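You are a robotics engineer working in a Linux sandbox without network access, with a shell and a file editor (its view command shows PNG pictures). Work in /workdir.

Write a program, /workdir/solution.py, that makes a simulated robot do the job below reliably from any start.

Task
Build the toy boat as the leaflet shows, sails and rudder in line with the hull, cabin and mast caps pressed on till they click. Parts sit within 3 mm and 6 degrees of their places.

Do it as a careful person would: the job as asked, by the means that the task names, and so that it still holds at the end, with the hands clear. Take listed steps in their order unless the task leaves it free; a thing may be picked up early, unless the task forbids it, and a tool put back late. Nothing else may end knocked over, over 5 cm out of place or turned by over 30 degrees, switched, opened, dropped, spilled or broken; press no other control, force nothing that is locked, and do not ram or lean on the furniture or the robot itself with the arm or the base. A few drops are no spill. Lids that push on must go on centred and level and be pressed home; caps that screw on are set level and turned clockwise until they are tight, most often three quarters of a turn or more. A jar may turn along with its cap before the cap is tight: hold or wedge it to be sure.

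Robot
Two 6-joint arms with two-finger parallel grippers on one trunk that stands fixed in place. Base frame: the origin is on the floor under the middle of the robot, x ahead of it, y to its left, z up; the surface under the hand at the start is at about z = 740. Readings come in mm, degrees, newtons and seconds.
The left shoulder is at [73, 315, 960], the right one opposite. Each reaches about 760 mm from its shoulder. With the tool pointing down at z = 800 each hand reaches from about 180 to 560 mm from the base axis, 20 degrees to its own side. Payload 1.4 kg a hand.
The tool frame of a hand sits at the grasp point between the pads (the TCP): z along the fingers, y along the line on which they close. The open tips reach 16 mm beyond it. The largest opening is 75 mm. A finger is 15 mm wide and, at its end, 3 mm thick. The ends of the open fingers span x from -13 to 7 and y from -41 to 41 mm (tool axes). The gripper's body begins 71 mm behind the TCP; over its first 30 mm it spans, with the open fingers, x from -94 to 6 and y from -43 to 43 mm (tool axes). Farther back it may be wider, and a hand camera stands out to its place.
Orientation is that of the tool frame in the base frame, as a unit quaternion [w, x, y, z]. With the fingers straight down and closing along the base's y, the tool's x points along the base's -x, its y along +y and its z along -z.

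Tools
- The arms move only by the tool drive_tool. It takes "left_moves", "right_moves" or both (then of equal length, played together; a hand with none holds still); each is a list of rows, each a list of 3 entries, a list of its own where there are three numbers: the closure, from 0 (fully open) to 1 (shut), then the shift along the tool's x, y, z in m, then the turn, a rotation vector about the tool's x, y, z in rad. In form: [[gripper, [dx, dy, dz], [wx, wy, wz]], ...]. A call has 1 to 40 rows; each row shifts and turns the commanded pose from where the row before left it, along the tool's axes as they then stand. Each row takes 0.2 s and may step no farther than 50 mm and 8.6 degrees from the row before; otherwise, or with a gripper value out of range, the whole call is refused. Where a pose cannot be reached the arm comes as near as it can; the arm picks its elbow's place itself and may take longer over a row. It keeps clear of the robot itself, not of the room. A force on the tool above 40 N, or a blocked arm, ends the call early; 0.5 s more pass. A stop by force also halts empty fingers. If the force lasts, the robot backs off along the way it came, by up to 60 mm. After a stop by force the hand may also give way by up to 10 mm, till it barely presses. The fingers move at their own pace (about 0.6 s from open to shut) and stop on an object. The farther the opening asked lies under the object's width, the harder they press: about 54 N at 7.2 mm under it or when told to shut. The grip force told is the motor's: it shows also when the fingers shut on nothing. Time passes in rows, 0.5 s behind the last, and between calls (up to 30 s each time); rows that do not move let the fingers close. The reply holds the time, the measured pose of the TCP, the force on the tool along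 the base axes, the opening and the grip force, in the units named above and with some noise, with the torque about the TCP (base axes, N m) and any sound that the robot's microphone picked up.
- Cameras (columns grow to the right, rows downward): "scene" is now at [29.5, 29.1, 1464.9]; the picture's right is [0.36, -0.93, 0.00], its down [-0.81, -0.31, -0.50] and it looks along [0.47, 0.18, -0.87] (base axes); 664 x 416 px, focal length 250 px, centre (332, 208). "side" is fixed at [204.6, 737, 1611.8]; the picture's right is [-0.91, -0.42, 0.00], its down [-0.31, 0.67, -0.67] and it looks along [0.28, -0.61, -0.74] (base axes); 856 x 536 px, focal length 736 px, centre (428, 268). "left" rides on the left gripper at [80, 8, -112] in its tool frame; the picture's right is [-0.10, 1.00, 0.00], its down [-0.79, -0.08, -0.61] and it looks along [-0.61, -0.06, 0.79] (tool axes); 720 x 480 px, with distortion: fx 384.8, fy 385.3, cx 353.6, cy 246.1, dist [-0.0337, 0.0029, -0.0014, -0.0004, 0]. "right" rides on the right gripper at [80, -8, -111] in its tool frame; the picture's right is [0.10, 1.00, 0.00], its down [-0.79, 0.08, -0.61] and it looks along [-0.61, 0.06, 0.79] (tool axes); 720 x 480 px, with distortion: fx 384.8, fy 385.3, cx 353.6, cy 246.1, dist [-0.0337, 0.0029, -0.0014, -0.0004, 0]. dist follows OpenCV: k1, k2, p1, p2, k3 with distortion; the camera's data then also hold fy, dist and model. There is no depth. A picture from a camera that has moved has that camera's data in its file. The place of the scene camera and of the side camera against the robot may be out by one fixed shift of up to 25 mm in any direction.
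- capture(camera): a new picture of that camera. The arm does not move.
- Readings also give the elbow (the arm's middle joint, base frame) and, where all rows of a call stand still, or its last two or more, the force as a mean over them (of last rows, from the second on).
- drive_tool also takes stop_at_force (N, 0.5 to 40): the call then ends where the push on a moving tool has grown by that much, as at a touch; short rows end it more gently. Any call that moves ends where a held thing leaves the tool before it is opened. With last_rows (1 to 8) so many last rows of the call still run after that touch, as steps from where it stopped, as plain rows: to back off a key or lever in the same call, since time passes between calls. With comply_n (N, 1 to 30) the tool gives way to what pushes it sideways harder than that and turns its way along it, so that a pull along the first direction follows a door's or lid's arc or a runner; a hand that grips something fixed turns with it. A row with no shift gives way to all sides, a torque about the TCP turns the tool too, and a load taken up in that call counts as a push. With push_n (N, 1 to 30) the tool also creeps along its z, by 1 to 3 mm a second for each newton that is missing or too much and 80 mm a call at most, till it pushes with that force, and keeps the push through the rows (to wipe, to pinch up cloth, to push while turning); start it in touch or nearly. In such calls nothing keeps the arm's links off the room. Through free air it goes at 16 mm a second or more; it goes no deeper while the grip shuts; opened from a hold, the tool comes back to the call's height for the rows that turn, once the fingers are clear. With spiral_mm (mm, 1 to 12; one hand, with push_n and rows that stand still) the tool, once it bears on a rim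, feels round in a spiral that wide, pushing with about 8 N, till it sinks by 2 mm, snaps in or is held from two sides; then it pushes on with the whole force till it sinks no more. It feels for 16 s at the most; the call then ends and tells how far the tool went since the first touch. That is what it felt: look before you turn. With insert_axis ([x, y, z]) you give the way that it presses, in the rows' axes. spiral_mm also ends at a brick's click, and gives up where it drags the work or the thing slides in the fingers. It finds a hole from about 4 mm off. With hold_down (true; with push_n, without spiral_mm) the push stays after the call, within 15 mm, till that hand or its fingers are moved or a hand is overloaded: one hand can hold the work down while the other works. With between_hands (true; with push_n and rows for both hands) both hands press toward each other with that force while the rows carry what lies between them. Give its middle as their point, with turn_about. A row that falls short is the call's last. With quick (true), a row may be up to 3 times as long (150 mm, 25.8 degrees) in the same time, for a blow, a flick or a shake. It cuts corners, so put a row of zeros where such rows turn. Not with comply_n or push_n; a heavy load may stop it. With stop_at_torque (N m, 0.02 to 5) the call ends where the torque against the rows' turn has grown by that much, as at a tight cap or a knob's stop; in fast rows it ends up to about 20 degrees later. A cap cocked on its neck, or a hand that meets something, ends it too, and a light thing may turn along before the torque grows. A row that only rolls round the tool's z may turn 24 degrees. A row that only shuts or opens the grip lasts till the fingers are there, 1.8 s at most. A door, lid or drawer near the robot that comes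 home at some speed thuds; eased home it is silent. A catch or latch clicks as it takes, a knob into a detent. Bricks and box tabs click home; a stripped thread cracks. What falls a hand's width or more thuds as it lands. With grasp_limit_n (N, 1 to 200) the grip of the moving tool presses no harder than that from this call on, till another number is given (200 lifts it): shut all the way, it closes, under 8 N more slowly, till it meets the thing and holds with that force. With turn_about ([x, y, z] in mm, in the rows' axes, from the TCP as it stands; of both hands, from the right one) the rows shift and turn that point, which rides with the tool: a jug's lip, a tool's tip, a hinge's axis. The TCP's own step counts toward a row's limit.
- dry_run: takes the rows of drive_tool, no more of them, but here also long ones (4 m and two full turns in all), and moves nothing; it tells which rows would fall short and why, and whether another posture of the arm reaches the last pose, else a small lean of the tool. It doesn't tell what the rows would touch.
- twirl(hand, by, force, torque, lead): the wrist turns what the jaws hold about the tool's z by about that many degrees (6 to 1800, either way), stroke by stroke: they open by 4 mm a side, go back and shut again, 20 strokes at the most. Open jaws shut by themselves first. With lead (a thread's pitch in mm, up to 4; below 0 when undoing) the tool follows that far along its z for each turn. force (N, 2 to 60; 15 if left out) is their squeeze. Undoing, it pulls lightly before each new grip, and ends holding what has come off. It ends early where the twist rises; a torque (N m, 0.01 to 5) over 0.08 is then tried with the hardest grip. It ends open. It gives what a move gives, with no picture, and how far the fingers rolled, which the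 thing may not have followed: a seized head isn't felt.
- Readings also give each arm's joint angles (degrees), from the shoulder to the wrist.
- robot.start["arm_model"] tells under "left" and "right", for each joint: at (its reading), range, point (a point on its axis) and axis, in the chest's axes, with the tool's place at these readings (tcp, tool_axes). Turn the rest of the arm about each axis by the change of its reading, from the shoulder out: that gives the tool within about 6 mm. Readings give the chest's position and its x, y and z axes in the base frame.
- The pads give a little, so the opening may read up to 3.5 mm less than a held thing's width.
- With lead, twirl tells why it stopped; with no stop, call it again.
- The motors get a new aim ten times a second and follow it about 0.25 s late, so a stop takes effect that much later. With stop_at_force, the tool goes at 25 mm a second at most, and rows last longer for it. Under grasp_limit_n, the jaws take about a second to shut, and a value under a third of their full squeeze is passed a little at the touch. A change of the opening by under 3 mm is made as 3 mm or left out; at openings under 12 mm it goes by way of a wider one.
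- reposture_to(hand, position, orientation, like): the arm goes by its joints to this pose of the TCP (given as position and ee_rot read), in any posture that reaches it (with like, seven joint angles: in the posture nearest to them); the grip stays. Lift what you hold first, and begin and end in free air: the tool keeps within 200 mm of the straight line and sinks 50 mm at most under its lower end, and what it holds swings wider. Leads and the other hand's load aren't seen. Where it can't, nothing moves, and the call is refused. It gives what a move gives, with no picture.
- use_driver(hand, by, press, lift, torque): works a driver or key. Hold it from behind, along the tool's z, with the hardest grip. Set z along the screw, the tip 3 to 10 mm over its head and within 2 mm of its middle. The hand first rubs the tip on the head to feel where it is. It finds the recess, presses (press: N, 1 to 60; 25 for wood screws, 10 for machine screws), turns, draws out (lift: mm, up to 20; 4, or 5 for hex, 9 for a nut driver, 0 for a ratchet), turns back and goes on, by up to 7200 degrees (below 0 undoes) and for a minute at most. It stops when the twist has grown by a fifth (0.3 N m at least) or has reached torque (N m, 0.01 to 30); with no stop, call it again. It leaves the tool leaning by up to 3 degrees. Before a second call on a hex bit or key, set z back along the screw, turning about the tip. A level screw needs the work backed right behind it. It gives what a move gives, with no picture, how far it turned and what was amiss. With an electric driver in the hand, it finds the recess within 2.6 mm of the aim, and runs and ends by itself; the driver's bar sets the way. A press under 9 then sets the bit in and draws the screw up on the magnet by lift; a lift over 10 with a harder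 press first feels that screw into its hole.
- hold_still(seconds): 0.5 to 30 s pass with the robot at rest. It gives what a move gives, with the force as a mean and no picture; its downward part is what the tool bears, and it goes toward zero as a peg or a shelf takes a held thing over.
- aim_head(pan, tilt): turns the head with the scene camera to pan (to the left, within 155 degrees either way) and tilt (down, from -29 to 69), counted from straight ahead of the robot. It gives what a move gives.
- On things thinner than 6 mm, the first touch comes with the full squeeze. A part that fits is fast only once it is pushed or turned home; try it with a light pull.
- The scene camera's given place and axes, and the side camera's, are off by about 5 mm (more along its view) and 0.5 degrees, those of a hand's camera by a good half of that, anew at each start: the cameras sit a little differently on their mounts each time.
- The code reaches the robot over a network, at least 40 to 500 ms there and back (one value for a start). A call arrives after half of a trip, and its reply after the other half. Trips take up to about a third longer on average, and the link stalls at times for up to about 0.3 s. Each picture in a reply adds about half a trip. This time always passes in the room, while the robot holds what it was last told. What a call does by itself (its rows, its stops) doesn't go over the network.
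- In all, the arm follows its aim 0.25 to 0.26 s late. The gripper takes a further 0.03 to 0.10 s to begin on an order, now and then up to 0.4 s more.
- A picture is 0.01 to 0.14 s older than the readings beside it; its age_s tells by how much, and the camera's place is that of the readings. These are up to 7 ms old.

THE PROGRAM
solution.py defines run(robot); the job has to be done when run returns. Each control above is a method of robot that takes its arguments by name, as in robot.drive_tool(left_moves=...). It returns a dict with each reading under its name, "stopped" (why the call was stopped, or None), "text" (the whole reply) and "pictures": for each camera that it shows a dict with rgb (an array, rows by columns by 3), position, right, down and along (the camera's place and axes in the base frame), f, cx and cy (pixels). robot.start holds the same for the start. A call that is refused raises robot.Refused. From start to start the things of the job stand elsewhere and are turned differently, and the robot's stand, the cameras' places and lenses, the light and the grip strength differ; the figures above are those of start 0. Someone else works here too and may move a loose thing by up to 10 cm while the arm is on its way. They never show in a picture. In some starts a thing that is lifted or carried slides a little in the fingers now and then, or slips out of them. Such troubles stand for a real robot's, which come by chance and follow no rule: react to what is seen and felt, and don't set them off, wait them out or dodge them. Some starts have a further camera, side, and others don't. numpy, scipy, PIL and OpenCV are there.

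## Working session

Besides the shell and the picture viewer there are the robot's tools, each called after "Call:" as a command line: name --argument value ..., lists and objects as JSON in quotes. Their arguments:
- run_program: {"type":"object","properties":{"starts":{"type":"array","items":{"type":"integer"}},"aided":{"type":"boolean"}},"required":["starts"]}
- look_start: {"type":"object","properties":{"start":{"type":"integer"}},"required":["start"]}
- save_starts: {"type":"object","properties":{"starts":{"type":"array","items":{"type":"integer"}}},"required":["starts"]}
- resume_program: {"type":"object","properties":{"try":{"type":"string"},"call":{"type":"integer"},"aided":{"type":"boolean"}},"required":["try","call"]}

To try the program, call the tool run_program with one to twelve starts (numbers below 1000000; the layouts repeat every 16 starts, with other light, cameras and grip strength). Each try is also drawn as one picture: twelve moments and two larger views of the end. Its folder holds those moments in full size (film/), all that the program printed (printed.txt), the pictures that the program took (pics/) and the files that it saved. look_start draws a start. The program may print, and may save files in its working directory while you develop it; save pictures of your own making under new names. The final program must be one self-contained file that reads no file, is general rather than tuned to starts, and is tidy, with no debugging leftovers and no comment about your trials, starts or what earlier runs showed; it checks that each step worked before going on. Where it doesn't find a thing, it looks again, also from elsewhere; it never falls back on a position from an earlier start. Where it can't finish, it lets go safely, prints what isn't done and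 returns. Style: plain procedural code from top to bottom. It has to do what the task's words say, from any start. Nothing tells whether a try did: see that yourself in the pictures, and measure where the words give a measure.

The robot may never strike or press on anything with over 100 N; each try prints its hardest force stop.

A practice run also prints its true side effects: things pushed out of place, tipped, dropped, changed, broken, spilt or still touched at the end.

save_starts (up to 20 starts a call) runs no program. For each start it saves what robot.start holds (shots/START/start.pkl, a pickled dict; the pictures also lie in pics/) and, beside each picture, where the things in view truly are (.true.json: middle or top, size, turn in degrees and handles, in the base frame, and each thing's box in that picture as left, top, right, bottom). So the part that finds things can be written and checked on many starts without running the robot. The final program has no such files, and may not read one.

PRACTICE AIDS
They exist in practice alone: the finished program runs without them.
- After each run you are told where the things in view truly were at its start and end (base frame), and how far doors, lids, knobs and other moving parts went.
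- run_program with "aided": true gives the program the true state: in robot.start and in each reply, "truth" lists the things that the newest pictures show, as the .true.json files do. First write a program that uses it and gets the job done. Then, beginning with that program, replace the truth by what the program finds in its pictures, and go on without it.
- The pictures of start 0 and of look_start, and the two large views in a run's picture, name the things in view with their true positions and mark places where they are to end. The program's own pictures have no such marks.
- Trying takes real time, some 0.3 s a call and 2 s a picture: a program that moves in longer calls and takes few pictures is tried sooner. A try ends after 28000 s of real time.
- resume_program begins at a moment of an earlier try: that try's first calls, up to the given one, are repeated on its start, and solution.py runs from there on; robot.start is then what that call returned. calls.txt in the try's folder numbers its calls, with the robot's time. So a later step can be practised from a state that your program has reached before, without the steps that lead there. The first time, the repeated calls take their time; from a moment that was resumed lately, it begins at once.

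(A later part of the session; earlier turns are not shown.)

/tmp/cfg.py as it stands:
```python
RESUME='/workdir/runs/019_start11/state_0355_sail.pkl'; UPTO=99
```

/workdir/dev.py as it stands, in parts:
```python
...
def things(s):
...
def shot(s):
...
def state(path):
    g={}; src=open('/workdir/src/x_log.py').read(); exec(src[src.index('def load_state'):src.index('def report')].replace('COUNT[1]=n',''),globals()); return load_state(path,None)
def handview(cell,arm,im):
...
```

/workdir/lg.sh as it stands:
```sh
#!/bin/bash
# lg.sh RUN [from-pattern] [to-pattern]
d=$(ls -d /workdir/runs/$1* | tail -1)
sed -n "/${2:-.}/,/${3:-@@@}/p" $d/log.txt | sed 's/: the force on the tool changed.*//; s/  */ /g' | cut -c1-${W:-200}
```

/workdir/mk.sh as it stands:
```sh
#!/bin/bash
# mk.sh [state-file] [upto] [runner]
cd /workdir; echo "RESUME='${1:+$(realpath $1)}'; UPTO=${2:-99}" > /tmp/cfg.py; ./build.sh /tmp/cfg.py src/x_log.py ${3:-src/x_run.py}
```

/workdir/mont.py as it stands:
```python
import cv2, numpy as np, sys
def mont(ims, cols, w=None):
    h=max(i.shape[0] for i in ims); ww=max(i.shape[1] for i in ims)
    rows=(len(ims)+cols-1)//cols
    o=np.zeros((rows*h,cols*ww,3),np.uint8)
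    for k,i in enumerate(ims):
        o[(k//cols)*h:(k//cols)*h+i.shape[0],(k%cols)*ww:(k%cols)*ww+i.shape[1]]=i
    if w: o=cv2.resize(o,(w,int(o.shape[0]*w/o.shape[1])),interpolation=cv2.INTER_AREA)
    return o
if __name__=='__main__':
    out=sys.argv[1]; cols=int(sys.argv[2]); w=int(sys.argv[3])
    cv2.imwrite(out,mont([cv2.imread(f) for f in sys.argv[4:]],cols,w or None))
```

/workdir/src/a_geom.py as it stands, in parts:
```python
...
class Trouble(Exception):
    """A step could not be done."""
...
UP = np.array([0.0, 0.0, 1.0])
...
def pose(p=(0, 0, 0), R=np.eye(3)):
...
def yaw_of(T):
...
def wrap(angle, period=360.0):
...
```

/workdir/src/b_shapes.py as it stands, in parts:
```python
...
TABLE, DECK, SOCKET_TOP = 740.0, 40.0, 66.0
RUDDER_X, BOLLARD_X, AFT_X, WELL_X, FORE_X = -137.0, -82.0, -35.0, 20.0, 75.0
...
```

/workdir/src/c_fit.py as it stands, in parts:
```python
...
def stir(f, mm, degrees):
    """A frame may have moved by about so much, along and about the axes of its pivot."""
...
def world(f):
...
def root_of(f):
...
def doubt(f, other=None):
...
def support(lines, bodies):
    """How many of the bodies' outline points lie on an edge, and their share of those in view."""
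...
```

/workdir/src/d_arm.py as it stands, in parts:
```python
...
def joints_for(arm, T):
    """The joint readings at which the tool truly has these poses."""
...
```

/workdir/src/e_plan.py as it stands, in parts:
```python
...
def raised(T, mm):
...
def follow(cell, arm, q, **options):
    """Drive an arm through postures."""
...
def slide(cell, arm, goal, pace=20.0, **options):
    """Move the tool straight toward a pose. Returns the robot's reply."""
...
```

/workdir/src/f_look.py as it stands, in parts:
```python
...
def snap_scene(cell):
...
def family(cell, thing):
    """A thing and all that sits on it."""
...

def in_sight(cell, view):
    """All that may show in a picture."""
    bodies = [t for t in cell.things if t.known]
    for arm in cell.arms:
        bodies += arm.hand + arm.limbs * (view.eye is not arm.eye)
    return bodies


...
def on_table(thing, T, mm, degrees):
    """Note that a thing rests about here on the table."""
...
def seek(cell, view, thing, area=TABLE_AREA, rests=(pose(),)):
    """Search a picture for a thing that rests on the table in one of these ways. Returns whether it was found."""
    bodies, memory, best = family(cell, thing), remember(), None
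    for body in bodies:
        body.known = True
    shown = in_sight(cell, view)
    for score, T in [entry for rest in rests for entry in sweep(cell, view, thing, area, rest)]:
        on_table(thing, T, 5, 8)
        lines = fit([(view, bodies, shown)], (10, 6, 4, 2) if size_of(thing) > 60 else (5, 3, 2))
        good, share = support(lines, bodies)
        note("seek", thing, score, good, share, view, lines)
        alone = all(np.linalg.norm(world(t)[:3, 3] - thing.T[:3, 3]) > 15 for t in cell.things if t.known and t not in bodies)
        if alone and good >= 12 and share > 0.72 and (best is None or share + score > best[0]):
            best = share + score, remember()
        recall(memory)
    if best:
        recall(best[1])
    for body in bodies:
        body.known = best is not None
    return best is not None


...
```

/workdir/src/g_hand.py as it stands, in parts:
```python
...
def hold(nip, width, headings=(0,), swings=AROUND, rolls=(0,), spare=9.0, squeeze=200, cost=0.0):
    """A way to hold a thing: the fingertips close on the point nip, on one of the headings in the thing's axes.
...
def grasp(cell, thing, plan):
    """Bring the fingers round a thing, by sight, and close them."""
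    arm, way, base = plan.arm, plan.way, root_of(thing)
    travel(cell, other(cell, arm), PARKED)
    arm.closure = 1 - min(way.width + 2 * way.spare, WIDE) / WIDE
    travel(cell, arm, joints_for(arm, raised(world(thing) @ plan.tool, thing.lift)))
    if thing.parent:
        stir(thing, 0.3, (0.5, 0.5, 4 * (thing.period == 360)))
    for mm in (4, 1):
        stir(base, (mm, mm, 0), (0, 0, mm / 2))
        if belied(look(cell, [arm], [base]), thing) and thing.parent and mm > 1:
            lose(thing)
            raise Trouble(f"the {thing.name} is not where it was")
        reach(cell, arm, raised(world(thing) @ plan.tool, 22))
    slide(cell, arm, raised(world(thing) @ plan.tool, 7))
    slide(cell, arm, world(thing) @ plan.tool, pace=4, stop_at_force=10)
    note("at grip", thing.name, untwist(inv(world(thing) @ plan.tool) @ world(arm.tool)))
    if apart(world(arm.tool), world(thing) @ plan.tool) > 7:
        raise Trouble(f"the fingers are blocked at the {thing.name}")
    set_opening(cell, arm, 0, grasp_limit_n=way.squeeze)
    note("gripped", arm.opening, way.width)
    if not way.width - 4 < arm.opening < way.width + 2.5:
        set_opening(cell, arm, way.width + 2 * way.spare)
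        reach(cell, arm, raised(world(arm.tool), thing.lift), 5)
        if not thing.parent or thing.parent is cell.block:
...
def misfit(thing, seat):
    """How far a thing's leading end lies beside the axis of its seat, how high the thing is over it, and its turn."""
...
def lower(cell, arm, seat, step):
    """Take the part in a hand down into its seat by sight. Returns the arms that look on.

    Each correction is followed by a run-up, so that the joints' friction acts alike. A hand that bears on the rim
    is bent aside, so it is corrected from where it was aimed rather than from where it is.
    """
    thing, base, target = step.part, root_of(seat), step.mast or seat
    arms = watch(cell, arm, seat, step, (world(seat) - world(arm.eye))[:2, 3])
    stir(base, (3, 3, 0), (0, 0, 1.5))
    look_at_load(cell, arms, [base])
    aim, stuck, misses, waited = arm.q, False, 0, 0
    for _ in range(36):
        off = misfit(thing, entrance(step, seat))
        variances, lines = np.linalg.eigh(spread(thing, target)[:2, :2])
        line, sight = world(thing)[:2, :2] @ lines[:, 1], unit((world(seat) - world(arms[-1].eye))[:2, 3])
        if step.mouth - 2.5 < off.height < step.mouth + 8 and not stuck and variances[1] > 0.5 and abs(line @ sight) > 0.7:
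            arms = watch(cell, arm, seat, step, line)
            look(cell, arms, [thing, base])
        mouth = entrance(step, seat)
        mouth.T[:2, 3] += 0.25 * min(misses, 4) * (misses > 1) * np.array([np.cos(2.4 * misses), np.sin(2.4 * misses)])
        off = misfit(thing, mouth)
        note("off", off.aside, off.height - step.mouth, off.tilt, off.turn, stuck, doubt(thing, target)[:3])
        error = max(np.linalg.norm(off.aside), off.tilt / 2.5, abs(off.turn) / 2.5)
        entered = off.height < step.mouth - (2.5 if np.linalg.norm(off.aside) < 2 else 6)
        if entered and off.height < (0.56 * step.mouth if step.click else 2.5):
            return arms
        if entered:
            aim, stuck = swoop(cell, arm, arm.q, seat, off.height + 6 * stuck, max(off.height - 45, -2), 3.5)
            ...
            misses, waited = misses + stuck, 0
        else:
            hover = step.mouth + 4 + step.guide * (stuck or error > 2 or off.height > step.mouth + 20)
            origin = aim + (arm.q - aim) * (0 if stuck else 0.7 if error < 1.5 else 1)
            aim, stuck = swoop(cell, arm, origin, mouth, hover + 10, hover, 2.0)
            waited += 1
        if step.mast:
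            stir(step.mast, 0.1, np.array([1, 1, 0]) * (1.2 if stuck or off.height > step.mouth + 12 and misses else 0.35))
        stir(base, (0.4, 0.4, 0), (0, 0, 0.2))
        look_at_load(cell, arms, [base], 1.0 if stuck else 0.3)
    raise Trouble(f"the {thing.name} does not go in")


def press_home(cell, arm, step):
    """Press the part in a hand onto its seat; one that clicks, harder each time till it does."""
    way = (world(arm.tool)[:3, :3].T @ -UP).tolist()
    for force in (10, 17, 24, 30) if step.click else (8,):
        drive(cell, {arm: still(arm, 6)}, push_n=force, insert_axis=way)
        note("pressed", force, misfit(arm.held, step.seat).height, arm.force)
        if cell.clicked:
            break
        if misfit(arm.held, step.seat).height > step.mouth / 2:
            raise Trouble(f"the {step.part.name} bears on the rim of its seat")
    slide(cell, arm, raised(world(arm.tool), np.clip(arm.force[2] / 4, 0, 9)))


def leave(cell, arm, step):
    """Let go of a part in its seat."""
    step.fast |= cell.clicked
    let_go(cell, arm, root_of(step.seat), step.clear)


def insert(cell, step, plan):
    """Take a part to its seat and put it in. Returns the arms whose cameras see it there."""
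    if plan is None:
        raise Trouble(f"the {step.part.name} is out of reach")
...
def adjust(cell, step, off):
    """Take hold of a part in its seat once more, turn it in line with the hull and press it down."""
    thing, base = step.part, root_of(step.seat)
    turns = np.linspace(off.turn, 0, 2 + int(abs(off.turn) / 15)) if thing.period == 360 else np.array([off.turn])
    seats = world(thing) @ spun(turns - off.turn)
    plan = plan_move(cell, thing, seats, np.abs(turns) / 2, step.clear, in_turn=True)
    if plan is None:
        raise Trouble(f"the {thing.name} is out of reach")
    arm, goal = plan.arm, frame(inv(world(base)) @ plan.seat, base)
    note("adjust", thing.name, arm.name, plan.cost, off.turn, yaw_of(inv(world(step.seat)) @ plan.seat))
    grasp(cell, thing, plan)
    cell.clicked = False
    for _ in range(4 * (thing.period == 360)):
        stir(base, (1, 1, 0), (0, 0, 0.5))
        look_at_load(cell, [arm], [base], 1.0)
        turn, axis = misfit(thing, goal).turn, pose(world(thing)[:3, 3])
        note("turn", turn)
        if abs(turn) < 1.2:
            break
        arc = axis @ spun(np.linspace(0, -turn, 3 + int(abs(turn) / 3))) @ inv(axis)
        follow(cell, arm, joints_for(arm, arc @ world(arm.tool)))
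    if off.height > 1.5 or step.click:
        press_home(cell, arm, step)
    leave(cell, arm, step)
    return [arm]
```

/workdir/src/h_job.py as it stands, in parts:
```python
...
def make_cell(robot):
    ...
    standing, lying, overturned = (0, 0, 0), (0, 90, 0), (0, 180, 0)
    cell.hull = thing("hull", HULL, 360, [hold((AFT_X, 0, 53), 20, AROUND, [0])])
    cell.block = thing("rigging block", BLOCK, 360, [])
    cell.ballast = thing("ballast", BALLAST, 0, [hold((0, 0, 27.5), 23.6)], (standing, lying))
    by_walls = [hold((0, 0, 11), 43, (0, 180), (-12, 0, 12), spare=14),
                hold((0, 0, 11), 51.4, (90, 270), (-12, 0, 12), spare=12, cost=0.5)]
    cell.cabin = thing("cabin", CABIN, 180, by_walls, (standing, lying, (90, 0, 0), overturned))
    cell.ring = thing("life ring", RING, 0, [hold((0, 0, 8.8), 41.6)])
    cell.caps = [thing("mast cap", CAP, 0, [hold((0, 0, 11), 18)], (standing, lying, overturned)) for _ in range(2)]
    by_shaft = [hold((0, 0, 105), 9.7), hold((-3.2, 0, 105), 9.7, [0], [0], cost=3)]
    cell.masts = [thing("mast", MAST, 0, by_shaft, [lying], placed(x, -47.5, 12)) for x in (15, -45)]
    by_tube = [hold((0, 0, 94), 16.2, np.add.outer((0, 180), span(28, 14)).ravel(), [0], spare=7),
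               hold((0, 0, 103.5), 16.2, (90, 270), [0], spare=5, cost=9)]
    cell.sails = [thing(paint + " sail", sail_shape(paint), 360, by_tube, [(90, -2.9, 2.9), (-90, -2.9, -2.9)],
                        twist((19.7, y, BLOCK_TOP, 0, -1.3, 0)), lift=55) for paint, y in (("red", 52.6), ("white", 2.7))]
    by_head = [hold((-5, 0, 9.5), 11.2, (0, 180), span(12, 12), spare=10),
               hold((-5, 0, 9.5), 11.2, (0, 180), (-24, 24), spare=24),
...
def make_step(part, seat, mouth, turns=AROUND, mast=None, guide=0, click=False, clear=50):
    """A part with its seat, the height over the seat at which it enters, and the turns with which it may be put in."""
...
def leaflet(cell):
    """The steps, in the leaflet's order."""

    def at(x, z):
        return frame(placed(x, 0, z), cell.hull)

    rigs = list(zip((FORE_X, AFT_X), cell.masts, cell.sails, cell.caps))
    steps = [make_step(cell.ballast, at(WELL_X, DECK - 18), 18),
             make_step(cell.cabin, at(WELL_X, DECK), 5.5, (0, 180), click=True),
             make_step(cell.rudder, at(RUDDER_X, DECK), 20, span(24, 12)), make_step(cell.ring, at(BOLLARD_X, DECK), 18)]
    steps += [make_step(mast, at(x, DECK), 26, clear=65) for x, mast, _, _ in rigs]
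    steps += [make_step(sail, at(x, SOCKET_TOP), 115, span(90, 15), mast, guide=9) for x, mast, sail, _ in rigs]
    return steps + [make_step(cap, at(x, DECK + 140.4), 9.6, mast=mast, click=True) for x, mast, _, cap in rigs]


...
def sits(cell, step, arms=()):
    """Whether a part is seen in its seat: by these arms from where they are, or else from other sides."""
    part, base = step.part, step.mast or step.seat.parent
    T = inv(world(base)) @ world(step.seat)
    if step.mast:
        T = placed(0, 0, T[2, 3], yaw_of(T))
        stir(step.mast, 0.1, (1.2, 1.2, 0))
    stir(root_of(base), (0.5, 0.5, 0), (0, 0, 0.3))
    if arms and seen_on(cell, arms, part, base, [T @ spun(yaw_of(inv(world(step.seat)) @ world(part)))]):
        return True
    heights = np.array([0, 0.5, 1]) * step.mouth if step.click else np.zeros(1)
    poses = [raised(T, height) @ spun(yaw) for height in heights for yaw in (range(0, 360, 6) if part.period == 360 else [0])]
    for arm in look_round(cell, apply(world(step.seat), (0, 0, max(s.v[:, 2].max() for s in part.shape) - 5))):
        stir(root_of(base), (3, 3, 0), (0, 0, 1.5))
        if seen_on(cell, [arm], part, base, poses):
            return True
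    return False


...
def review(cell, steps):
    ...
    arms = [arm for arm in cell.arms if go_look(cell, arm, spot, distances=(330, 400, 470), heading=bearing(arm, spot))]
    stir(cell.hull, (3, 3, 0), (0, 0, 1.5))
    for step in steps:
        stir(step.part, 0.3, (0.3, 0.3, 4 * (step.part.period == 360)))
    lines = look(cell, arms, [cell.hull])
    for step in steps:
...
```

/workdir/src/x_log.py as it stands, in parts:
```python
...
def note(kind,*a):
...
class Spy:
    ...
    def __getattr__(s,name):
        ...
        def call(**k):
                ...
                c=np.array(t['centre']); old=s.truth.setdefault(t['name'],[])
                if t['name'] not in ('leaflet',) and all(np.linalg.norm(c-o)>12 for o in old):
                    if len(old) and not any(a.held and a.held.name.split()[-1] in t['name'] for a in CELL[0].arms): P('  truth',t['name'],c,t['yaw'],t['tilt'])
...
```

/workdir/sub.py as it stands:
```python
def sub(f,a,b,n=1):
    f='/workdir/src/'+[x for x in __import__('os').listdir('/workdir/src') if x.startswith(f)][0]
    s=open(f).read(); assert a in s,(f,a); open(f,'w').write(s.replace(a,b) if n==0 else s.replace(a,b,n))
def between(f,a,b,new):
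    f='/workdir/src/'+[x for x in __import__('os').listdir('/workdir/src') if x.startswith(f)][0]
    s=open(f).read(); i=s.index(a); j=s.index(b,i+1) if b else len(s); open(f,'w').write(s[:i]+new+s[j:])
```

```bash
cd /workdir; export OPENBLAS_NUM_THREADS=1; python - <<'E'
from sub import *
between('g_','def press_home(','def leave(','''def press_home(cell, arm, step):
    """Press the part in a hand onto its seat; one that clicks, harder and harder till it does.

    The soft arm swerves under load, so it is steered back over the seat with each stroke.
    """
    thing, tool = arm.held, world(arm.tool)
    start, height, push, way = world(thing)[:3, 3], misfit(thing, step.seat).height, np.zeros(3), [arm.q]
    for _ in range(30):
        push += (start - world(thing)[:3, 3]) * (1, 1, 0) - 2.5 * UP
        way.append(joints_for(arm, pose(push) @ tool))
        stopped = follow(cell, arm, np.array(way[-2:] + way[-1:]))["stopped"]
        note("pressed", push, world(thing)[:3, 3] - start, misfit(thing, step.seat).height, arm.force, stopped)
        on_rim = arm.force[2] > 13 and misfit(thing, step.seat).height > step.mouth / 2
        if cell.clicked or on_rim or stopped or arm.force[2] > (31 if step.click else 8):
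            break
    follow(cell, arm, np.linspace(way[-1], joints_for(arm, raised(tool, -height)), 5))
    note("eased", world(thing)[:3, 3] - start, arm.force)
    if on_rim and not cell.clicked:
        raise Trouble(f"the {thing.name} bears on the rim of its seat")


''')
sub('f_','''def in_sight(''','''def unsettle(cell, base, mm):
    """A thing on the table may have shifted by about so much, and the rigging on it may have swayed."""
    stir(base, (mm, mm, 0), (0, 0, mm / 2))
    for part in family(cell, base):
        if part.home is not None and part.parent:
            stir(part, 0, (0, 0, mm / 2) if part.period else (mm / 6, mm / 6, 0))


def in_sight(''')
sub('g_','stir(base, (mm, mm, 0), (0, 0, mm / 2))','unsettle(cell, base, mm)')
sub('g_','stir(base, (3, 3, 0), (0, 0, 1.5))','unsettle(cell, base, 3)')
sub('g_','stir(base, (0.4, 0.4, 0), (0, 0, 0.2))','unsettle(cell, base, 0.4)')
sub('g_','stir(base, (1, 1, 0), (0, 0, 0.5))','unsettle(cell, base, 1)')
sub('h_','stir(root_of(base), (0.5, 0.5, 0), (0, 0, 0.3))','unsettle(cell, root_of(base), 2 if step.click else 0.6)')
sub('h_','stir(root_of(base), (3, 3, 0), (0, 0, 1.5))','unsettle(cell, root_of(base), 3)')
sub('h_','''    stir(cell.hull, (3, 3, 0), (0, 0, 1.5))
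    for step in steps:
        stir(step.part, 0.3, (0.3, 0.3, 4 * (step.part.period == 360)))
''','''    unsettle(cell, cell.hull, 5)
''')
sub('f_','''        if alone and good >= 12 and share > 0.72 and (best''','''        if alone and good >= 12 and max(share, support(lines, [thing])[1] - 0.1) > 0.72 and (best''')
sub('h_','[hold((0, 0, 11), 18)]','[hold((0, 0, 12.5), 18)]')
sub('g_','''    slide(cell, arm, world(thing) @ plan.tool, pace=4, stop_at_force=10)
''','''    slide(cell, arm, world(thing) @ plan.tool, pace=4, stop_at_force=10)
''')
E
python - <<'E'
import re
s=open('/workdir/src/x_log.py').read()
s=s.replace("all(np.linalg.norm(c-o)>12 for o in old):","all(np.linalg.norm(c-o)>(12 if t['name']!='mast' else 6) for o in old):")
open('/workdir/src/x_log.py','w').write(s)
E
./mk.sh
```

```text
(no output)
```

Call:
run_program --starts '[2]' --aided true

```text
start 2: the program ran to its end; ended at 930 s after 767 calls; force stops 0; side effects: none; picture: runs/021_start2/film.png
truly, at the start (base frame, mm): boat hull middle [530.0, 24.0, 773.0], turned 146.0 degrees; ballast weight middle [323.0, -77.0, 756.0], turned -56.0 degrees; life ring middle [311.0, -247.0, 747.0], turned -121.0 degrees; rudder middle [547.0, 207.0, 769.0], turned 58.0 degrees; mast middle [524.0, 360.0, 827.0], turned -122.0 degrees; white sail middle [555.0, 315.0, 831.0], turned -122.0 degrees; mast middle [492.0, 309.0, 827.0], turned -122.0 degrees; red sail middle [597.0, 288.0, 831.0], turned -122.0 degrees; boat cabin middle [506.0, -249.0, 751.0], turned 126.0 degrees; mast cap middle [566.0, -255.0, 750.0], turned 94.0 degrees; mast cap middle [516.0, -131.0, 750.0], turned 157.0 degrees; rigging block middle [540.0, 297.0, 777.0], turned -122.0 degrees
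truly, at the end (base frame, mm): boat hull middle [306.0, 38.0, 773.0], turned -121.0 degrees; ballast weight middle [297.0, 22.0, 779.0], turned -148.0 degrees; life ring middle [349.0, 109.0, 788.0], turned -152.0 degrees; rudder middle [381.0, 163.0, 771.0], turned -121.0 degrees; mast middle [326.0, 71.0, 855.0], turned -156.0 degrees; white sail middle [348.0, 106.0, 859.0], turned -122.0 degrees; mast middle [270.0, -24.0, 855.0], turned -128.0 degrees; red sail middle [292.0, 12.0, 858.0], turned -121.0 degrees; boat cabin middle [296.0, 21.0, 791.0], turned -121.0 degrees; mast cap middle [327.0, 73.0, 930.0], turned 142.0 degrees; mast cap middle [273.0, -22.0, 930.0], turned 179.0 degrees
TROUBLE 233 the cabin does not go in
TROUBLE 372 the cabin does not go in
DONE 14 767
```

```bash
cd /workdir; ./lg.sh 021 | grep -v 'look v' | grep -v 'says stopped' | grep -v '\] seek' | cut -c1-170 | awk '/plan cabin/{c++} {print}' | head -330
```

```text
[1 1] truth mast [492. 309. 827.] -122.0 0
[1 1] truth mast cap [ 516. -131. 750.] 157.0 0
[18 47] == state survey
[18 47] berth [330. 40.] -120.0 68.2 5.9 6.9 False
[24 55] at grip ballast [ 0.2 0. 0.1 -0. -0.1 -0.1]
[25 56] gripped 22.8 23.6
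[27 59] in hand [-0.9 0. 0.6] 19.0 0.4
[29 65] in hand [-1.1 0. 0.9] 19.2 0.3
[31 67] down [ 394.4 -134.8 739. ] 0.1
[32 68] truth ballast weight [ 370. -134. 756.] -178.0 0
[40 74] at grip hull [-1.1 0.6 0.7 -0.1 -0.1 0. ]
[41 75] gripped 18.2 20
[44 79] in hand [ 2.3 -0.1 -2. ] 27.7 -0.1
[46 85] in hand [ 2.2 -0.1 -2.1] 27.7 -0.1
[49 89] down [330.5 40.1 740.4] 0.2
[52 93] berth [330.2 39.4] -120.2 3.2 4.3 4.9 True
[52 93] == state moor
[52 93] plan ballast right 1.5 [ 0. -10. 0.] 44.8 [ 0. 0. 27.5]
[59 100] at grip ballast [-0.1 -0.3 -0.7 0.1 0.3 -0. ]
[60 101] gripped 23.2 23.6
[62 103] in hand [-1.6 -0. 0.1] 8.7 -0.7
[66 113] in hand [-1.4 -0. -0.4] 9.9 -0.6
[66 113] off [0.7 1.1] 24.8 1.1 0.0 False [0.5 0.2 0.5]
[70 117] off [-1.5 0.4] 5.2 0.4 0.0 False [0.4 0.2 0.4]
[74 122] off [0. 0.2] 5.2 0.2 0.0 False [0.4 0.2 0.4]
[77 125] off [0.7 0.4] -5.2 0.4 0.0 False [0.4 0.2 0.4]
[81 129] off [ 0.5 -0. ] -18.3 0.0 0.0 False [0.5 0.2 0.4]
[85 133] seen on ballast hull 46.0 0.87
[85 133] result ballast [-0. 0.1] -0.0 0.1 0.0 False
[85 133] == state ballast
[85 133] plan cabin right 1.2 [ 31.3 -0. 177.3] -120.3 [ 0. 0. 11.]
[92 141] at grip cabin [ 0.4 0.1 0.1 -0.1 -0.4 0. ]
[93 142] gripped 42.9 43
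[95 145] in hand [ 0.4 -0. 0.1] 21.1 0.1
[99 157] in hand [ 0.8 -0.1 -0.5] 21.0 0.1
[99 157] off [3.8 1.9] 23.4 0.6 -0.5 False [0.4 0.2 0.2]
[103 162] off [-2.4 -0.5] 7.3 0.2 0.4 False [0.3 0.2 0.2]
[107 166] off [ 0.4 -1.2] 3.8 0.2 0.4 False [0.3 0.2 0.2]
[111 171] off [-0.2 -1.3] 3.2 0.2 0.1 False [0.3 0.2 0.2]
[115 175] off [-0.5 -1.1] 3.3 0.2 0.1 False [0.3 0.2 0.2]
[119 179] off [-0.7 0.1] 4.1 0.0 -0.0 False [0.3 0.2 0.2]
[122 183] off [-0.6 0.1] 0.2 0.0 0.0 True [0.3 0.2 0.2]
[126 189] off [-0.6 0.1] 5.0 0.1 0.0 False [0.3 0.2 0.2]
[129 193] off [-0.3 0.6] 0.2 0.2 0.1 True [0.3 0.2 0.2]
[133 198] off [-0.9 0.6] 4.5 0.2 0.1 False [0.3 0.2 0.2]
[137 203] off [ 0.1 -0.8] 4.3 0.2 -0.2 False [0.3 0.2 0.2]
[141 208] off [-0.4 -0.8] 4.5 0.4 -0.2 False [0.3 0.2 0.2]
[144 212] off [-0.7 -1.9] 0.4 0.4 -0.2 True [0.3 0.2 0.2]
[148 217] off [-0.6 -1. ] 5.4 0.4 -0.2 False [0.3 0.2 0.2]
[152 222] off [-0.5 0.1] 3.9 0.2 0.0 False [0.3 0.2 0.2]
[155 226] off [1. 0.9] 0.4 0.3 0.0 True [0.3 0.2 0.2]
[159 231] off [-1. 0.8] 4.2 0.3 0.1 False [0.3 0.2 0.2]
[163 235] off [-0.8 0.4] 4.1 0.2 0.1 False [0.3 0.2 0.2]
[167 239] off [0.3 0.1] 2.7 0.3 0.1 False [0.3 0.2 0.2]
[170 243] off [-1.9 0.1] 0.2 0.2 0.1 True [0.3 0.2 0.2]
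[174 247] off [ 0.1 -0.5] 4.0 0.2 0.2 False [0.3 0.2 0.2]
[177 251] off [ 0.8 -2.1] -0.0 0.2 0.2 True [0.3 0.2 0.2]
[181 256] off [-0.9 -1.9] 4.1 0.3 0.1 False [0.3 0.2 0.2]
[185 260] off [-0.5 -0.8] 4.2 0.3 -0.0 False [0.3 0.2 0.2]
[189 264] off [0.6 0. ] 2.8 0.2 -0.0 False [0.3 0.2 0.2]
[192 267] off [-0. 1.9] 0.6 0.3 -0.0 True [0.3 0.2 0.2]
[196 271] off [0. 0.4] 4.2 0.1 0.1 False [0.3 0.2 0.2]
[199 275] off [-2.6 -0.7] 0.3 0.1 0.1 True [0.3 0.2 0.2]
[203 279] off [-0.6 -0.9] 4.6 0.2 -0.0 False [0.3 0.2 0.2]
[207 283] off [-0.6 0.5] 3.2 0.2 -0.1 False [0.3 0.2 0.2]
[211 286] off [-0.2 0.7] 3.1 0.2 -0.0 False [0.3 0.2 0.2]
[214 289] off [1.6 0.6] 0.2 0.1 -0.1 True [0.3 0.2 0.2]
[218 293] off [-1.2 0.7] 4.6 0.1 -0.0 False [0.3 0.2 0.2]
[222 297] off [0.3 0.1] 3.2 0.1 -0.0 False [0.3 0.2 0.2]
[225 300] off [-1.5 1.4] 0.3 0.1 0.0 True [0.3 0.2 0.2]
[229 304] off [-0.7 -1.3] 4.7 0.0 0.1 False [0.3 0.2 0.2]
[233 309] TROUBLE the cabin does not go in
[233 309] == state trouble
[234 310] plan cabin right 1.0 [ 34.3 0. 176.4] -120.3 [ 0. 0. 11.]
[235 311] in hand [ 1. -0.3 -0.8] 22.0 0.1
[239 326] in hand [ 0.9 -0.3 -0.7] 21.9 0.2
[239 326] off [-0.9 -2.1] 21.8 0.3 -0.1 False [0.4 0.2 0.2]
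[243 330] off [1.1 0.2] 5.4 0.5 -0.1 False [0.3 0.2 0.2]
[247 335] off [0.1 0.4] 4.6 0.0 -0.1 False [0.3 0.2 0.2]
[250 339] off [-0. 0.4] -0.1 0.4 0.0 True [0.3 0.2 0.2]
[254 344] off [-0.3 0.4] 4.1 0.1 0.0 False [0.3 0.2 0.2]
[257 348] off [-0.9 1. ] 0.2 0.0 0.1 True [0.3 0.2 0.2]
[261 353] off [-0.1 0.8] 4.5 0.1 0.1 False [0.3 0.2 0.2]
[265 357] off [ 0.5 -0.1] 5.0 0.1 0.1 False [0.3 0.2 0.2]
[268 361] off [-0.3 -1.2] 0.1 0.1 0.1 True [0.3 0.2 0.2]
[272 365] off [-0.3 -1.2] 4.8 0.1 0.1 False [0.3 0.2 0.2]
[276 370] off [ 0.7 -1.1] 4.2 0.1 0.1 False [0.3 0.2 0.2]
[280 374] off [ 0.6 -0.2] 3.8 0.1 -0.1 False [0.3 0.2 0.2]
[283 378] off [2.5 0.5] -0.7 0.3 -0.0 True [0.3 0.2 0.2]
[287 383] off [1.4 0.5] 5.4 0.4 0.1 False [0.3 0.2 0.2]
[291 387] off [ 0.5 -0.3] 4.8 0.3 0.1 False [0.3 0.2 0.2]
[294 390] off [-1.7 0.1] 0.3 0.4 0.2 True [0.3 0.2 0.2]
[298 395] off [ 0.5 -0.3] 5.4 0.4 0.2 False [0.3 0.2 0.2]
[301 399] off [ 2. -1.9] 0.1 0.4 0.2 True [0.4 0.2 0.2]
[305 403] off [ 1.9 -1.8] 4.5 0.2 0.1 False [0.3 0.2 0.2]
[309 408] off [-0.3 -0.3] 4.1 0.2 -0.1 False [0.3 0.2 0.2]
[312 412] off [-0.7 1.6] 0.3 0.2 -0.0 True [0.3 0.2 0.2]
[316 416] off [-0.7 0.5] 4.9 0.2 0.1 False [0.3 0.2 0.2]
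[320 421] off [ 0.1 -0.2] 4.5 0.2 0.0 False [0.3 0.2 0.2]
[323 425] off [-1. -1.8] 0.2 0.2 -0.0 True [0.3 0.2 0.2]
[327 430] off [ 0.4 -1.6] 4.4 0.2 -0.1 False [0.3 0.2 0.2]
[331 435] off [ 0.6 -1.3] 4.3 0.4 -0.1 False [0.3 0.2 0.2]
[335 440] off [ 0.7 -0.9] 4.2 0.1 -0.1 False [0.3 0.2 0.2]
[339 444] off [0.2 0.3] 4.6 0.2 0.2 False [0.3 0.2 0.2]
[342 448] off [1.9 0.4] 0.1 0.4 0.2 True [0.3 0.2 0.2]
[346 453] off [0.6 0.8] 3.9 0.4 0.2 False [0.3 0.2 0.2]
[350 457] off [0.5 0.9] 4.2 0.3 0.2 False [0.3 0.2 0.2]
[354 462] off [0.3 0.4] 4.3 0.1 -0.1 False [0.3 0.2 0.2]
[357 465] off [-0.6 1.6] 0.1 0.3 -0.1 True [0.3 0.2 0.2]
[361 469] off [0.5 0.9] 4.2 0.5 -0.0 False [0.3 0.2 0.2]
[365 473] off [ 0.8 -0.3] 5.2 0.2 -0.3 False [0.3 0.2 0.2]
[369 478] off [ 0.1 -0.3] 3.7 0.1 -0.3 False [0.3 0.2 0.2]
[372 482] TROUBLE the cabin does not go in
[372 482] == state trouble
[373 483] plan cabin right 1.1 [ 36.3 -0.2 175.9] -120.3 [ 0. 0. 11.]
[374 484] in hand [ 1.1 -0.3 -0.9] 23.3 0.0
[378 498] in hand [ 1. -0.3 -0.8] 23.3 0.2
[378 498] off [-0.3 -1.3] 28.6 0.3 -0.4 False [0.4 0.2 0.2]
[382 503] off [ 1.2 -0.9] 6.4 0.1 -0.1 False [0.3 0.2 0.2]
[386 509] off [ 0.6 -0.1] 3.7 0.3 0.1 False [0.3 0.2 0.2]
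[389 514] off [0. 0.] -3.9 0.2 0.2 True [0.4 0.2 0.2]
[390 516] pressed [ 0. 0. -2.5] [-0. 0.1 -0.7] 0.9 [-1. -1.5 6.7] None
[391 517] pressed [ 0. -0.1 -5. ] [-0.2 -0.2 -1.6] 0.0 [-1.1 -1.2 12.1] None
[392 518] pressed [ 0.2 0.1 -7.5] [ 0.2 -0.3 -1.9] -0.4 [-2.9 -4.2 15.7] None
[393 520] says heard: snap
[393 520] pressed [ -0. 0.4 -10. ] [-0.4 -0.2 -3.4] -1.8 [-3.2 -5.7 18.7] None
[394 522] eased [ 0. 0.4 -1.6] [-3.5 -4.6 1.1]
[398 526] seen on cabin hull 263.0 0.98
[398 526] result cabin [ 0. -0.] 0.2 1.0 -0.2 True
[398 526] == state cabin
[398 526] plan rudder left 3.8 [ 0. 0. 180.] -120.3 [-5. 0. 9.5]
[405 536] at grip rudder [ 0.3 -0.1 0. -0. -0. 0.1]
[406 537] gripped 11.0 11.2
[408 540] in hand [-0.5 0. 0.4] 1.1 -0.3
[412 555] in hand [-0.2 0.1 -0.2] 1.7 -0.3
[412 555] off [ 1.3 -1.5] 24.2 0.6 -0.1 False [0.3 0.4 0.4]
[416 560] off [0.5 1.2] 6.4 0.3 0.0 False [0.3 0.3 0.3]
[420 564] off [ 0.7 -0.1] 4.0 0.3 0.1 False [0.2 0.3 0.3]
[423 568] off [0.7 0.2] -6.2 0.2 0.1 False [0.2 0.3 0.3]
[427 573] off [-0.1 0.3] -19.5 0.1 0.1 True [0.3 0.3 0.3]
[431 577] seen on rudder hull 173.0 0.95
[431 577] result rudder [0.5 0.3] 0.8 2.0 0.1 False
[431 577] == state rudder
[431 577] plan life ring right 2.0 [ 0. -10. 0.] 59.8 [0. 0. 8.8]
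[438 584] at grip life ring [ 0.7 0.8 0.2 -0.2 0.1 -0. ]
[439 585] gripped 39.9 41.6
[441 588] in hand [-2.1 -0.1 -0.5] 11.2 -0.5
[445 598] in hand [-2.2 -0.1 -0.2] 11.7 -0.4
[445 598] off [0.3 1.7] 23.9 0.0 0.0 False [0.5 0.3 0.4]
[449 603] off [-1.5 0.2] 7.5 1.0 0.0 True [0.5 0.2 0.4]
[453 607] off [-1.8 -0.2] 7.0 0.8 0.0 False [0.4 0.2 0.4]
[457 612] off [-0.4 -0.6] 4.9 0.2 0.0 False [0.4 0.2 0.3]
[460 616] off [-0.5 -0.6] -5.3 0.2 0.0 False [0.4 0.2 0.4]
[464 622] off [ 0.1 -0.7] -17.1 0.4 0.0 True [0.5 0.2 0.5]
[468 627] seen on life ring hull 124.0 0.96
[468 627] result life ring [-0.7 0.8] 0.0 0.4 0.0 False
[468 627] == state ring
[468 628] plan mast left 0.6 [ 0. -20. 0.] -45.2 [ 0. 0. 105.]
[475 638] at grip mast [ 1.2 0.5 -0. -0.3 0.2 0.1]
[476 639] gripped 8.7 9.7
[478 642] in hand [-1.8 0.1 -0.8] 19.7 0.0
[482 655] in hand [-1.6 0.1 -0.8] 20.0 0.0
[482 655] off [-4.5 0.9] 24.1 0.6 0.0 False [0.5 0.2 0.5]
[486 661] off [-0.1 0.1] 5.2 0.2 0.0 False [0.4 0.2 0.5]
[489 665] off [-0.1 0. ] -4.7 0.2 0.0 False [0.5 0.2 0.5]
[491 669] truth life ring [349. 109. 787.] -152.0 0
[493 672] off [0.5 0.2] -25.9 0.3 0.0 True [0.7 0.2 0.5]
[497 678] seen on mast hull 207.0 0.92
[497 678] result mast [0.1 0.3] 0.1 0.2 0.0 False
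[497 678] == state mast
[497 678] plan mast left 0.6 [ 0. -28. 0.] -45.2 [ 0. 0. 105.]
[505 687] at grip mast [ 0.4 -0.7 -0.4 0.3 -0.1 0.2]
[506 688] gripped 8.7 9.7
[508 691] in hand [-2.3 0.1 0.7] 27.6 -0.1
[512 702] in hand [-2. 0.1 -0.2] 28.1 0.0
[512 702] off [-3.3 -1.8] 23.7 0.7 0.0 False [0.4 0.2 0.4]
[516 707] off [ 1.6 -0.8] 5.5 0.4 0.0 False [0.3 0.2 0.4]
[520 713] off [-0.8 -0.6] 5.0 0.2 0.0 False [0.3 0.2 0.4]
[524 719] off [-0.5 -0.4] 4.8 0.1 0.0 False [0.3 0.2 0.4]
[527 724] off [-0.1 -0. ] -5.8 0.2 0.0 False [0.4 0.2 0.4]
[531 731] off [ 0.2 -0.2] -26.3 0.3 0.0 True [0.6 0.2 0.4]
[535 736] seen on mast hull 215.0 0.96
[535 736] result mast [0. 0.] -0.6 0.7 0.0 False
[535 736] == state mast
[535 736] plan red sail left 5.6 [ 36.9 -9.2 148. ] -165.2 [ 0. 0. 94.]
[542 743] at grip red sail [ 2. 1. 2.6 -0.1 0.1 -0. ]
[543 744] gripped 14.4 16.2
[545 747] in hand [-2.7 0.1 -3.4] 27.4 0.3
[549 760] in hand [-2.7 0.1 -3.3] 27.4 0.1
[549 760] off [ 0.5 -1.4] 29.6 0.7 -0.3 False [0.4 0.5 0.5]
[553 766] off [ 0.2 -0.7] 13.0 0.4 -0.0 False [0.4 0.4 0.4]
[557 772] off [ 0.4 -1.1] 3.5 0.4 -0.0 False [0.4 0.4 0.4]
[561 778] off [ 0.7 -0.2] 3.3 0.2 -0.1 False [0.4 0.4 0.4]
[564 783] off [0.2 0.7] -5.4 0.2 -0.1 False [0.4 0.4 0.4]
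[568 792] off [-0.7 0.7] -49.9 0.3 0.3 False [0.4 0.3 0.4]
[572 800] off [-0.9 0.8] -93.0 0.5 -0.1 False [0.3 0.3 0.4]
[576 808] off [-0.1 -0.3] -115.4 0.2 -0.2 True [0.4 0.4 0.5]
[580 813] seen on red sail mast 331.0 0.99
[580 813] result red sail [-1.1 0.8] 0.0 2.2 -45.3 False
[580 813] adjust red sail right 1.1 -45.3 0.0
[590 824] at grip red sail [-0.7 0.2 0.4 -0. -0.1 0.2]
[591 825] gripped 14.4 16.2
[592 827] turn -53.3
[594 836] turn -0.3
[597 839] seen on red sail mast 149.0 0.99
[597 839] result red sail [-0.8 1.1] 0.8 1.9 -0.2 False
[597 839] == state sail
[597 839] plan white sail left 4.3 [ 36.9 -9.2 148. ] -150.2 [ 0. 0. 94.]
[605 847] at grip white sail [ 0.1 0. 0.2 -0. -0. 0. ]
[606 848] gripped 14.4 16.2
[608 851] in hand [ 0.3 0.1 -1.8] 28.1 0.0
[612 863] in hand [-0.8 -0. -0.4] 28.4 -0.1
[612 863] off [ 0.4 -1.4] 31.9 0.7 -0.2 False [0.5 0.5 0.5]
[616 869] off [ 0.8 -1.9] 12.3 0.4 0.1 False [0.4 0.4 0.5]
[620 875] off [0.1 1.1] 12.4 0.1 -0.1 False [0.4 0.4 0.5]
[624 881] off [ 0.4 -0.1] 3.4 0.1 -0.1 False [0.4 0.4 0.5]
[627 885] off [0.3 0.2] -4.9 0.1 -0.1 False [0.4 0.4 0.4]
[631 893] off [-0.5 0.3] -49.0 0.2 0.2 False [0.3 0.3 0.4]
[635 901] off [-0.6 0. ] -92.7 0.4 0.1 False [0.3 0.3 0.4]
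[639 911] off [-1. -0.1] -115.4 0.1 -0.1 True [0.4 0.3 0.5]
[643 916] seen on white sail mast 302.0 0.88
[643 916] result white sail [-0.8 0.1] 0.5 2.2 -30.3 False
[643 917] adjust white sail right 1.1 -30.3 -0.0
[650 925] at grip white sail [ 0.5 -1.2 0.2 0.1 -0.1 0.3]
[651 926] gripped 14.4 16.2
[652 928] turn -31.5
[654 935] turn -0.4
[657 939] seen on white sail mast 138.0 0.98
[657 939] result white sail [-0.8 0.4] 0.6 2.3 -6.5 False
[657 939] adjust white sail right 1.1 -6.5 -0.0
[663 944] at grip white sail [-0.4 -0.3 0.1 0.1 -0.1 0.1]
[664 945] gripped 15.2 16.2
[665 946] turn -5.3
[667 949] turn -0.4
[670 953] seen on white sail mast 71.0 0.96
[670 953] result white sail [-0.8 0.7] 0.0 1.8 -1.2 False
[670 953] == state sail
[670 953] plan mast cap right 0.8 [ 0. -28. 0.] 29.6 [ 0. 0. 12.5]
[678 958] at grip mast cap [-0.2 0.5 0.1 -0. -0.1 0.2]
[679 959] gripped 16.7 18
[681 961] in hand [-0.5 0. 1.2] 28.6 0.4
[685 971] in hand [ 1. -0. -1.7] 27.9 0.4
[685 971] off [-8.2 0.4] 25.6 0.8 0.0 False [0.7 0.4 0.4]
[689 977] off [-1.8 0.3] 3.7 0.5 0.0 False [0.5 0.3 0.4]
[693 982] off [-0.2 -0.5] 4.8 0.2 0.0 False [0.5 0.3 0.4]
[696 987] off [ 0.4 -0.2] -5.7 0.4 0.0 False [0.5 0.3 0.4]
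[697 989] pressed [ 0. 0. -2.5] [-0.6 0.3 -2.4] 1.5 [-0.3 0. 1.7] None
[698 991] pressed [ 0.6 -0.3 -5. ] [ 1.1 1.4 -3.1] 0.9 [ 0.3 -0.3 5.1] None
[699 993] pressed [-0.5 -1.7 -7.5] [ 2.3 2.5 -4.2] -0.2 [-0.7 0.4 7. ] None
[700 995] pressed [ -2.9 -4.2 -10. ] [ 1.6 2.6 -4.7] -0.7 [0.3 0.1 9.3] None
[701 997] pressed [ -4.5 -6.9 -12.5] [ 1.7 2.8 -5.2] -1.2 [ 0.6 0.2 11.6] None
[702 1000] pressed [ -6.2 -9.6 -15. ] [ 2.3 2.2 -5.6] -1.7 [-1.5 1.3 11.8] None
[703 1002] pressed [ -8.5 -11.8 -17.5] [ 2.6 3.1 -6.5] -2.5 [-0.3 -0.8 12.5] None
[704 1004] says heard: snap
[704 1004] pressed [-11.1 -14.9 -20. ] [ 2.9 2. -7.1] -3.2 [-0.3 0. 14.8] None
[705 1007] eased [ 0.8 0.3 -4.4] [-1.2 -2.3 -3. ]
[709 1011] seen on mast cap mast 74.0 0.97
[709 1011] result mast cap [-5. 1.4] -0.3 2.0 0.0 True
[709 1011] == state cap
[709 1011] plan mast cap right 0.9 [ 0. -28. 0.] 44.6 [ 0. 0. 12.5]
[716 1018] at grip mast cap [-0.6 -0. -1.4 0.2 -0. -0.2]
[717 1019] gripped 16.7 18
[719 1021] in hand [-0.8 0.1 0.8] 28.7 0.3
[723 1031] in hand [ 0.7 0.1 -1.4] 29.7 0.4
[723 1031] off [-11.1 2.3] 24.2 1.0 0.0 False [0.8 0.4 0.4]
[727 1036] off [-2.3 1. ] 7.0 0.2 0.0 False [0.7 0.3 0.5]
[731 1041] off [-0. 0.1] 3.9 0.2 0.0 False [0.6 0.3 0.4]
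[734 1046] off [0.8 0.2] -0.6 1.5 0.0 True [0.6 0.3 0.4]
[738 1052] off [4.6 0.4] 4.0 0.1 0.0 False [0.6 0.3 0.4]
[742 1057] off [ 0. -0.4] 2.5 0.1 0.0 False [0.5 0.3 0.4]
[745 1062] off [-0.3 -0.2] -5.7 0.2 0.0 False [0.6 0.3 0.5]
[746 1064] pressed [ 0. 0. -2.5] [ 0.6 0. -1.9] 2.0 [-1. -1.5 -0.3] None
[747 1066] pressed [-0.6 -0. -5. ] [ 1. 2.1 -3.1] 0.8 [1.2 2.4 3.4] None
[748 1068] pressed [-1.6 -2.2 -7.5] [ 1.7 2. -3.8] 0.1 [1.3 2.3 5.6] None
[749 1070] pressed [ -3.3 -4.2 -10. ] [ 1.8 1.9 -4.2] -0.2 [0.9 2.6 6.8] None
[750 1072] pressed [ -5.1 -6.1 -12.5] [ 1.6 3.2 -4.8] -0.8 [1. 1.3 8.7] None
[751 1074] pressed [ -6.7 -9.2 -15. ] [ 1.3 2.8 -5.3] -1.4 [ 0.3 1.3 10.5] None
[752 1076] pressed [ -8. -12. -17.5] [ 2.1 2.3 -5.7] -1.8 [ 1.3 0.7 10.1] None
[753 1078] pressed [-10.1 -14.3 -20. ] [ 2.3 2.8 -6. ] -2.1 [ 1.2 1.9 12. ] None
[754 1080] pressed [-12.4 -17.2 -22.5] [ 1.2 2.6 -6.1] -2.2 [-0.1 0.1 12. ] None
[755 1081] pressed [-13.7 -19.8 -25. ] [ 1.3 2.5 -6.3] -2.4 [ 0.2 0.4 14.1] None
[756 1083] says heard: snap
[756 1083] pressed [-15. -22.3 -27.5] [ 2.4 1.5 -8.2] -4.2 [-0.5 -1.2 12.7] None
[757 1086] eased [ 1.4 1.7 -4.8] [-2.7 -2.7 -2.4]
[761 1091] seen on mast cap mast 76.0 0.95
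[761 1091] result mast cap [-4.3 0.6] -0.0 1.8 0.0 True
[761 1091] == state cap
[765 1097] review ballast (0, 0.0) 0.0
[765 1097] review cabin (np.float64(134.5), np.float64(0.9853479853479854)) -0.1
[765 1097] review rudder (np.float64(102.0), np.float64(0.9272727272727272)) 0.6
[765 1097] review life ring (np.float64(50.0), np.float64(0.8771929824561403)) 0.0
[765 1097] review mast (0, 0.0) 0.0
[765 1097] review mast (0, 0.0) 0.0
[765 1097] review red sail (np.float64(261.0), np.float64(0.8613861386138614)) -0.6
[765 1097] review white sail (np.float64(232.0), np.float64(0.8821292775665399)) -1.8
[765 1097] review mast cap (np.float64(56.0), np.float64(0.9032258064516129)) 0.0
[765 1097] review mast cap (np.float64(53.0), np.float64(0.9814814814814815)) 0.0
[765 1097] == state review
[767 1102] == state park
[767 1102] hull True [331. 38.4 739.9] -120.6 0.1 [1.7 1.6 0.2 0.1 0.1 0.3]
[767 1102] rigging block True [565.2 299.9 740. ] -121.6 0.1 [1.8 2.5 0.2 0.1 0.1 0.4]
[767 1102] ballast True [321. 21.2 761.9] 44.6 0.3 [1.8 1.7 0.4 1. 1.1 0.3]
[767 1102] cabin True [320.9 21.2 780.2] -120.7 0.5 [1.7 1.6 0.2 0.1 0.1 0.3]
[767 1102] life ring True [373.7 109.2 779.9] 59.4 0.5 [1.7 1.7 0.2 0.4 0.4 0.3]
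[767 1102] mast cap True [297.8 -22.2 919.9] 29.1 2.6 [1.6 1.8 0.3 0.5 0.4 0.3]
[767 1102] mast cap True [351.9 72.5 920.2] 44.2 2.1 [1.7 1.7 0.3 0.4 0.4 0.3]
[767 1102] mast True [292.9 -26.2 779.2] -45.5 2.6 [1.7 1.7 0.3 0.2 0.3 0.3]
[767 1102] mast True [348.9 68.4 779.3] -45.5 2.1 [1.6 1.8 0.3 0.2 0.2 0.3]
[767 1102] red sail True [293.9 -25.3 806.6] -121.2 3.0 [1.7 1.6 0.3 0.2 0.2 0.4]
[767 1102] white sail True [349.4 69. 806.4] -122.4 2.4 [1.7 1.6 0.3 0.2 0.2 0.5]
[767 1102] rudder True [401.2 156.3 780.5] -120.0 2.8 [1.7 1.9 0.2 0.2 0.1 0.7]
[767 1102] left [32.4 -0.7 0.2 -0.1 -0.8 0.1] [-0.1 0.6 0.6 1.6 0.6 1.9] [1.5 0.4 4.7 0.2 0.3 0. ] [1.5 1.7 1.1 0.2 0.2 0.2]
[767 1102] right [29.1 -2.6 2. -0.3 0.2 0.2] [ 0.5 -0.5 0.6 0.1 1. 0.7] [ 0.2 -2.7 4. 0.1 0. 0. ] [1.6 1.8 1.4 0.2 0.2 0.2]
```

```bash
cd /workdir; export OPENBLAS_NUM_THREADS=1; python - <<'E'
from sub import *
sub('f_','on_table(thing, T, 5, 8)','on_table(thing, T, 40, 8)')
sub('g_','0.25 * min(misses, 4) * (misses > 1)','0.2 * (misses % 4)')
sub('g_','- 2.5 * UP','- 3 * UP')
sub('g_','for _ in range(30):\n        push','for _ in range(25):\n        push')
sub('g_','arm.force[2] > 13 and','arm.force[2] > 6 and')
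sub('g_','for _ in range(36):','for _ in range(45):')
sub('h_','make_step(cell.cabin, at(WELL_X, DECK), 5.5','make_step(cell.cabin, at(WELL_X + 0.2, DECK), 5.5')
E
cat > t_sc.py <<'E'
from dev import *
for s in range(0,16):
    cell=shot(s); v=snap_scene(cell); t0=time.time(); ok=[seek(cell,v,t) for t in (cell.block,cell.hull)]
    tr={t['name']:t for t in things(s)}
    print(s,ok,[(t.T[:2,3]-tr[n]['centre'][:2],round(wrap(yaw_of(t.T)-tr[n]['yaw']))) for t,n in((cell.hull,'boat hull'),(cell.block,'rigging block'))],doubt(cell.hull)[:2],round(time.time()-t0))
E
python t_sc.py
```

```text
0 [True, True] [(array([ 8.82, -0.79]), 0), (array([ 6.66, -0.06]), 0)] [12.11 12.07] 8
1 [True, True] [(array([-4.7 ,  9.22]), 0), (array([-5.94,  9.18]), 0)] [11.83 11.98] 9
2 [True, True] [(array([20.63, -2.33]), 0), (array([18.7 , -1.26]), 0)] [12.32 12.21] 9
3 [True, True] [(array([-8.73,  8.1 ]), 0), (array([-8.38,  7.7 ]), -1)] [11.92 12.24] 9
4 [True, True] [(array([-11.73,  -0.74]), 0), (array([-13.89,  -0.95]), 0)] [11.88 12.17] 9
5 [True, True] [(array([-8.38,  3.28]), 0), (array([-10.96,   3.56]), 1)] [12.08 12.12] 9
6 [True, True] [(array([-8.53, -9.75]), 0), (array([-6.55, -8.91]), -1)] [12.31 12.46] 9
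7 [True, True] [(array([-6.01,  7.03]), 0), (array([-1.47, 10.5 ]), 0)] [12.13 12.39] 9
8 [True, True] [(array([-12.4 ,   6.24]), 0), (array([-11.62,   5.96]), -1)] [12.21 12.07] 9
9 [True, True] [(array([16.77,  6.73]), 1), (array([11.56,  4.78]), 0)] [12.37 13.38] 9
10 [False, True] [(array([-11.3 ,   3.22]), 1), (array([-464., -501.]), 61)] [12.46 12.83] 8
11 [True, True] [(array([-7.51, -5.99]), -1), (array([-4.91, -7.77]), -1)] [11.94 11.9 ] 9
12 [True, True] [(array([ 4.92, -7.84]), 0), (array([ 7.35, -6.09]), 0)] [12.19 12.15] 8
13 [False, True] [(array([-1.91,  2.35]), 0), (array([-435., -420.]), 79)] [12.84 12.95] 9
14 [True, True] [(array([ 7.76, -9.38]), 0), (array([ 4.63, -8.21]), 0)] [12.54 12.33] 8
15 [False, True] [(array([14.89,  8.79]), 0), (array([-503., -307.]), 96)] [13.42 13.19] 9
```

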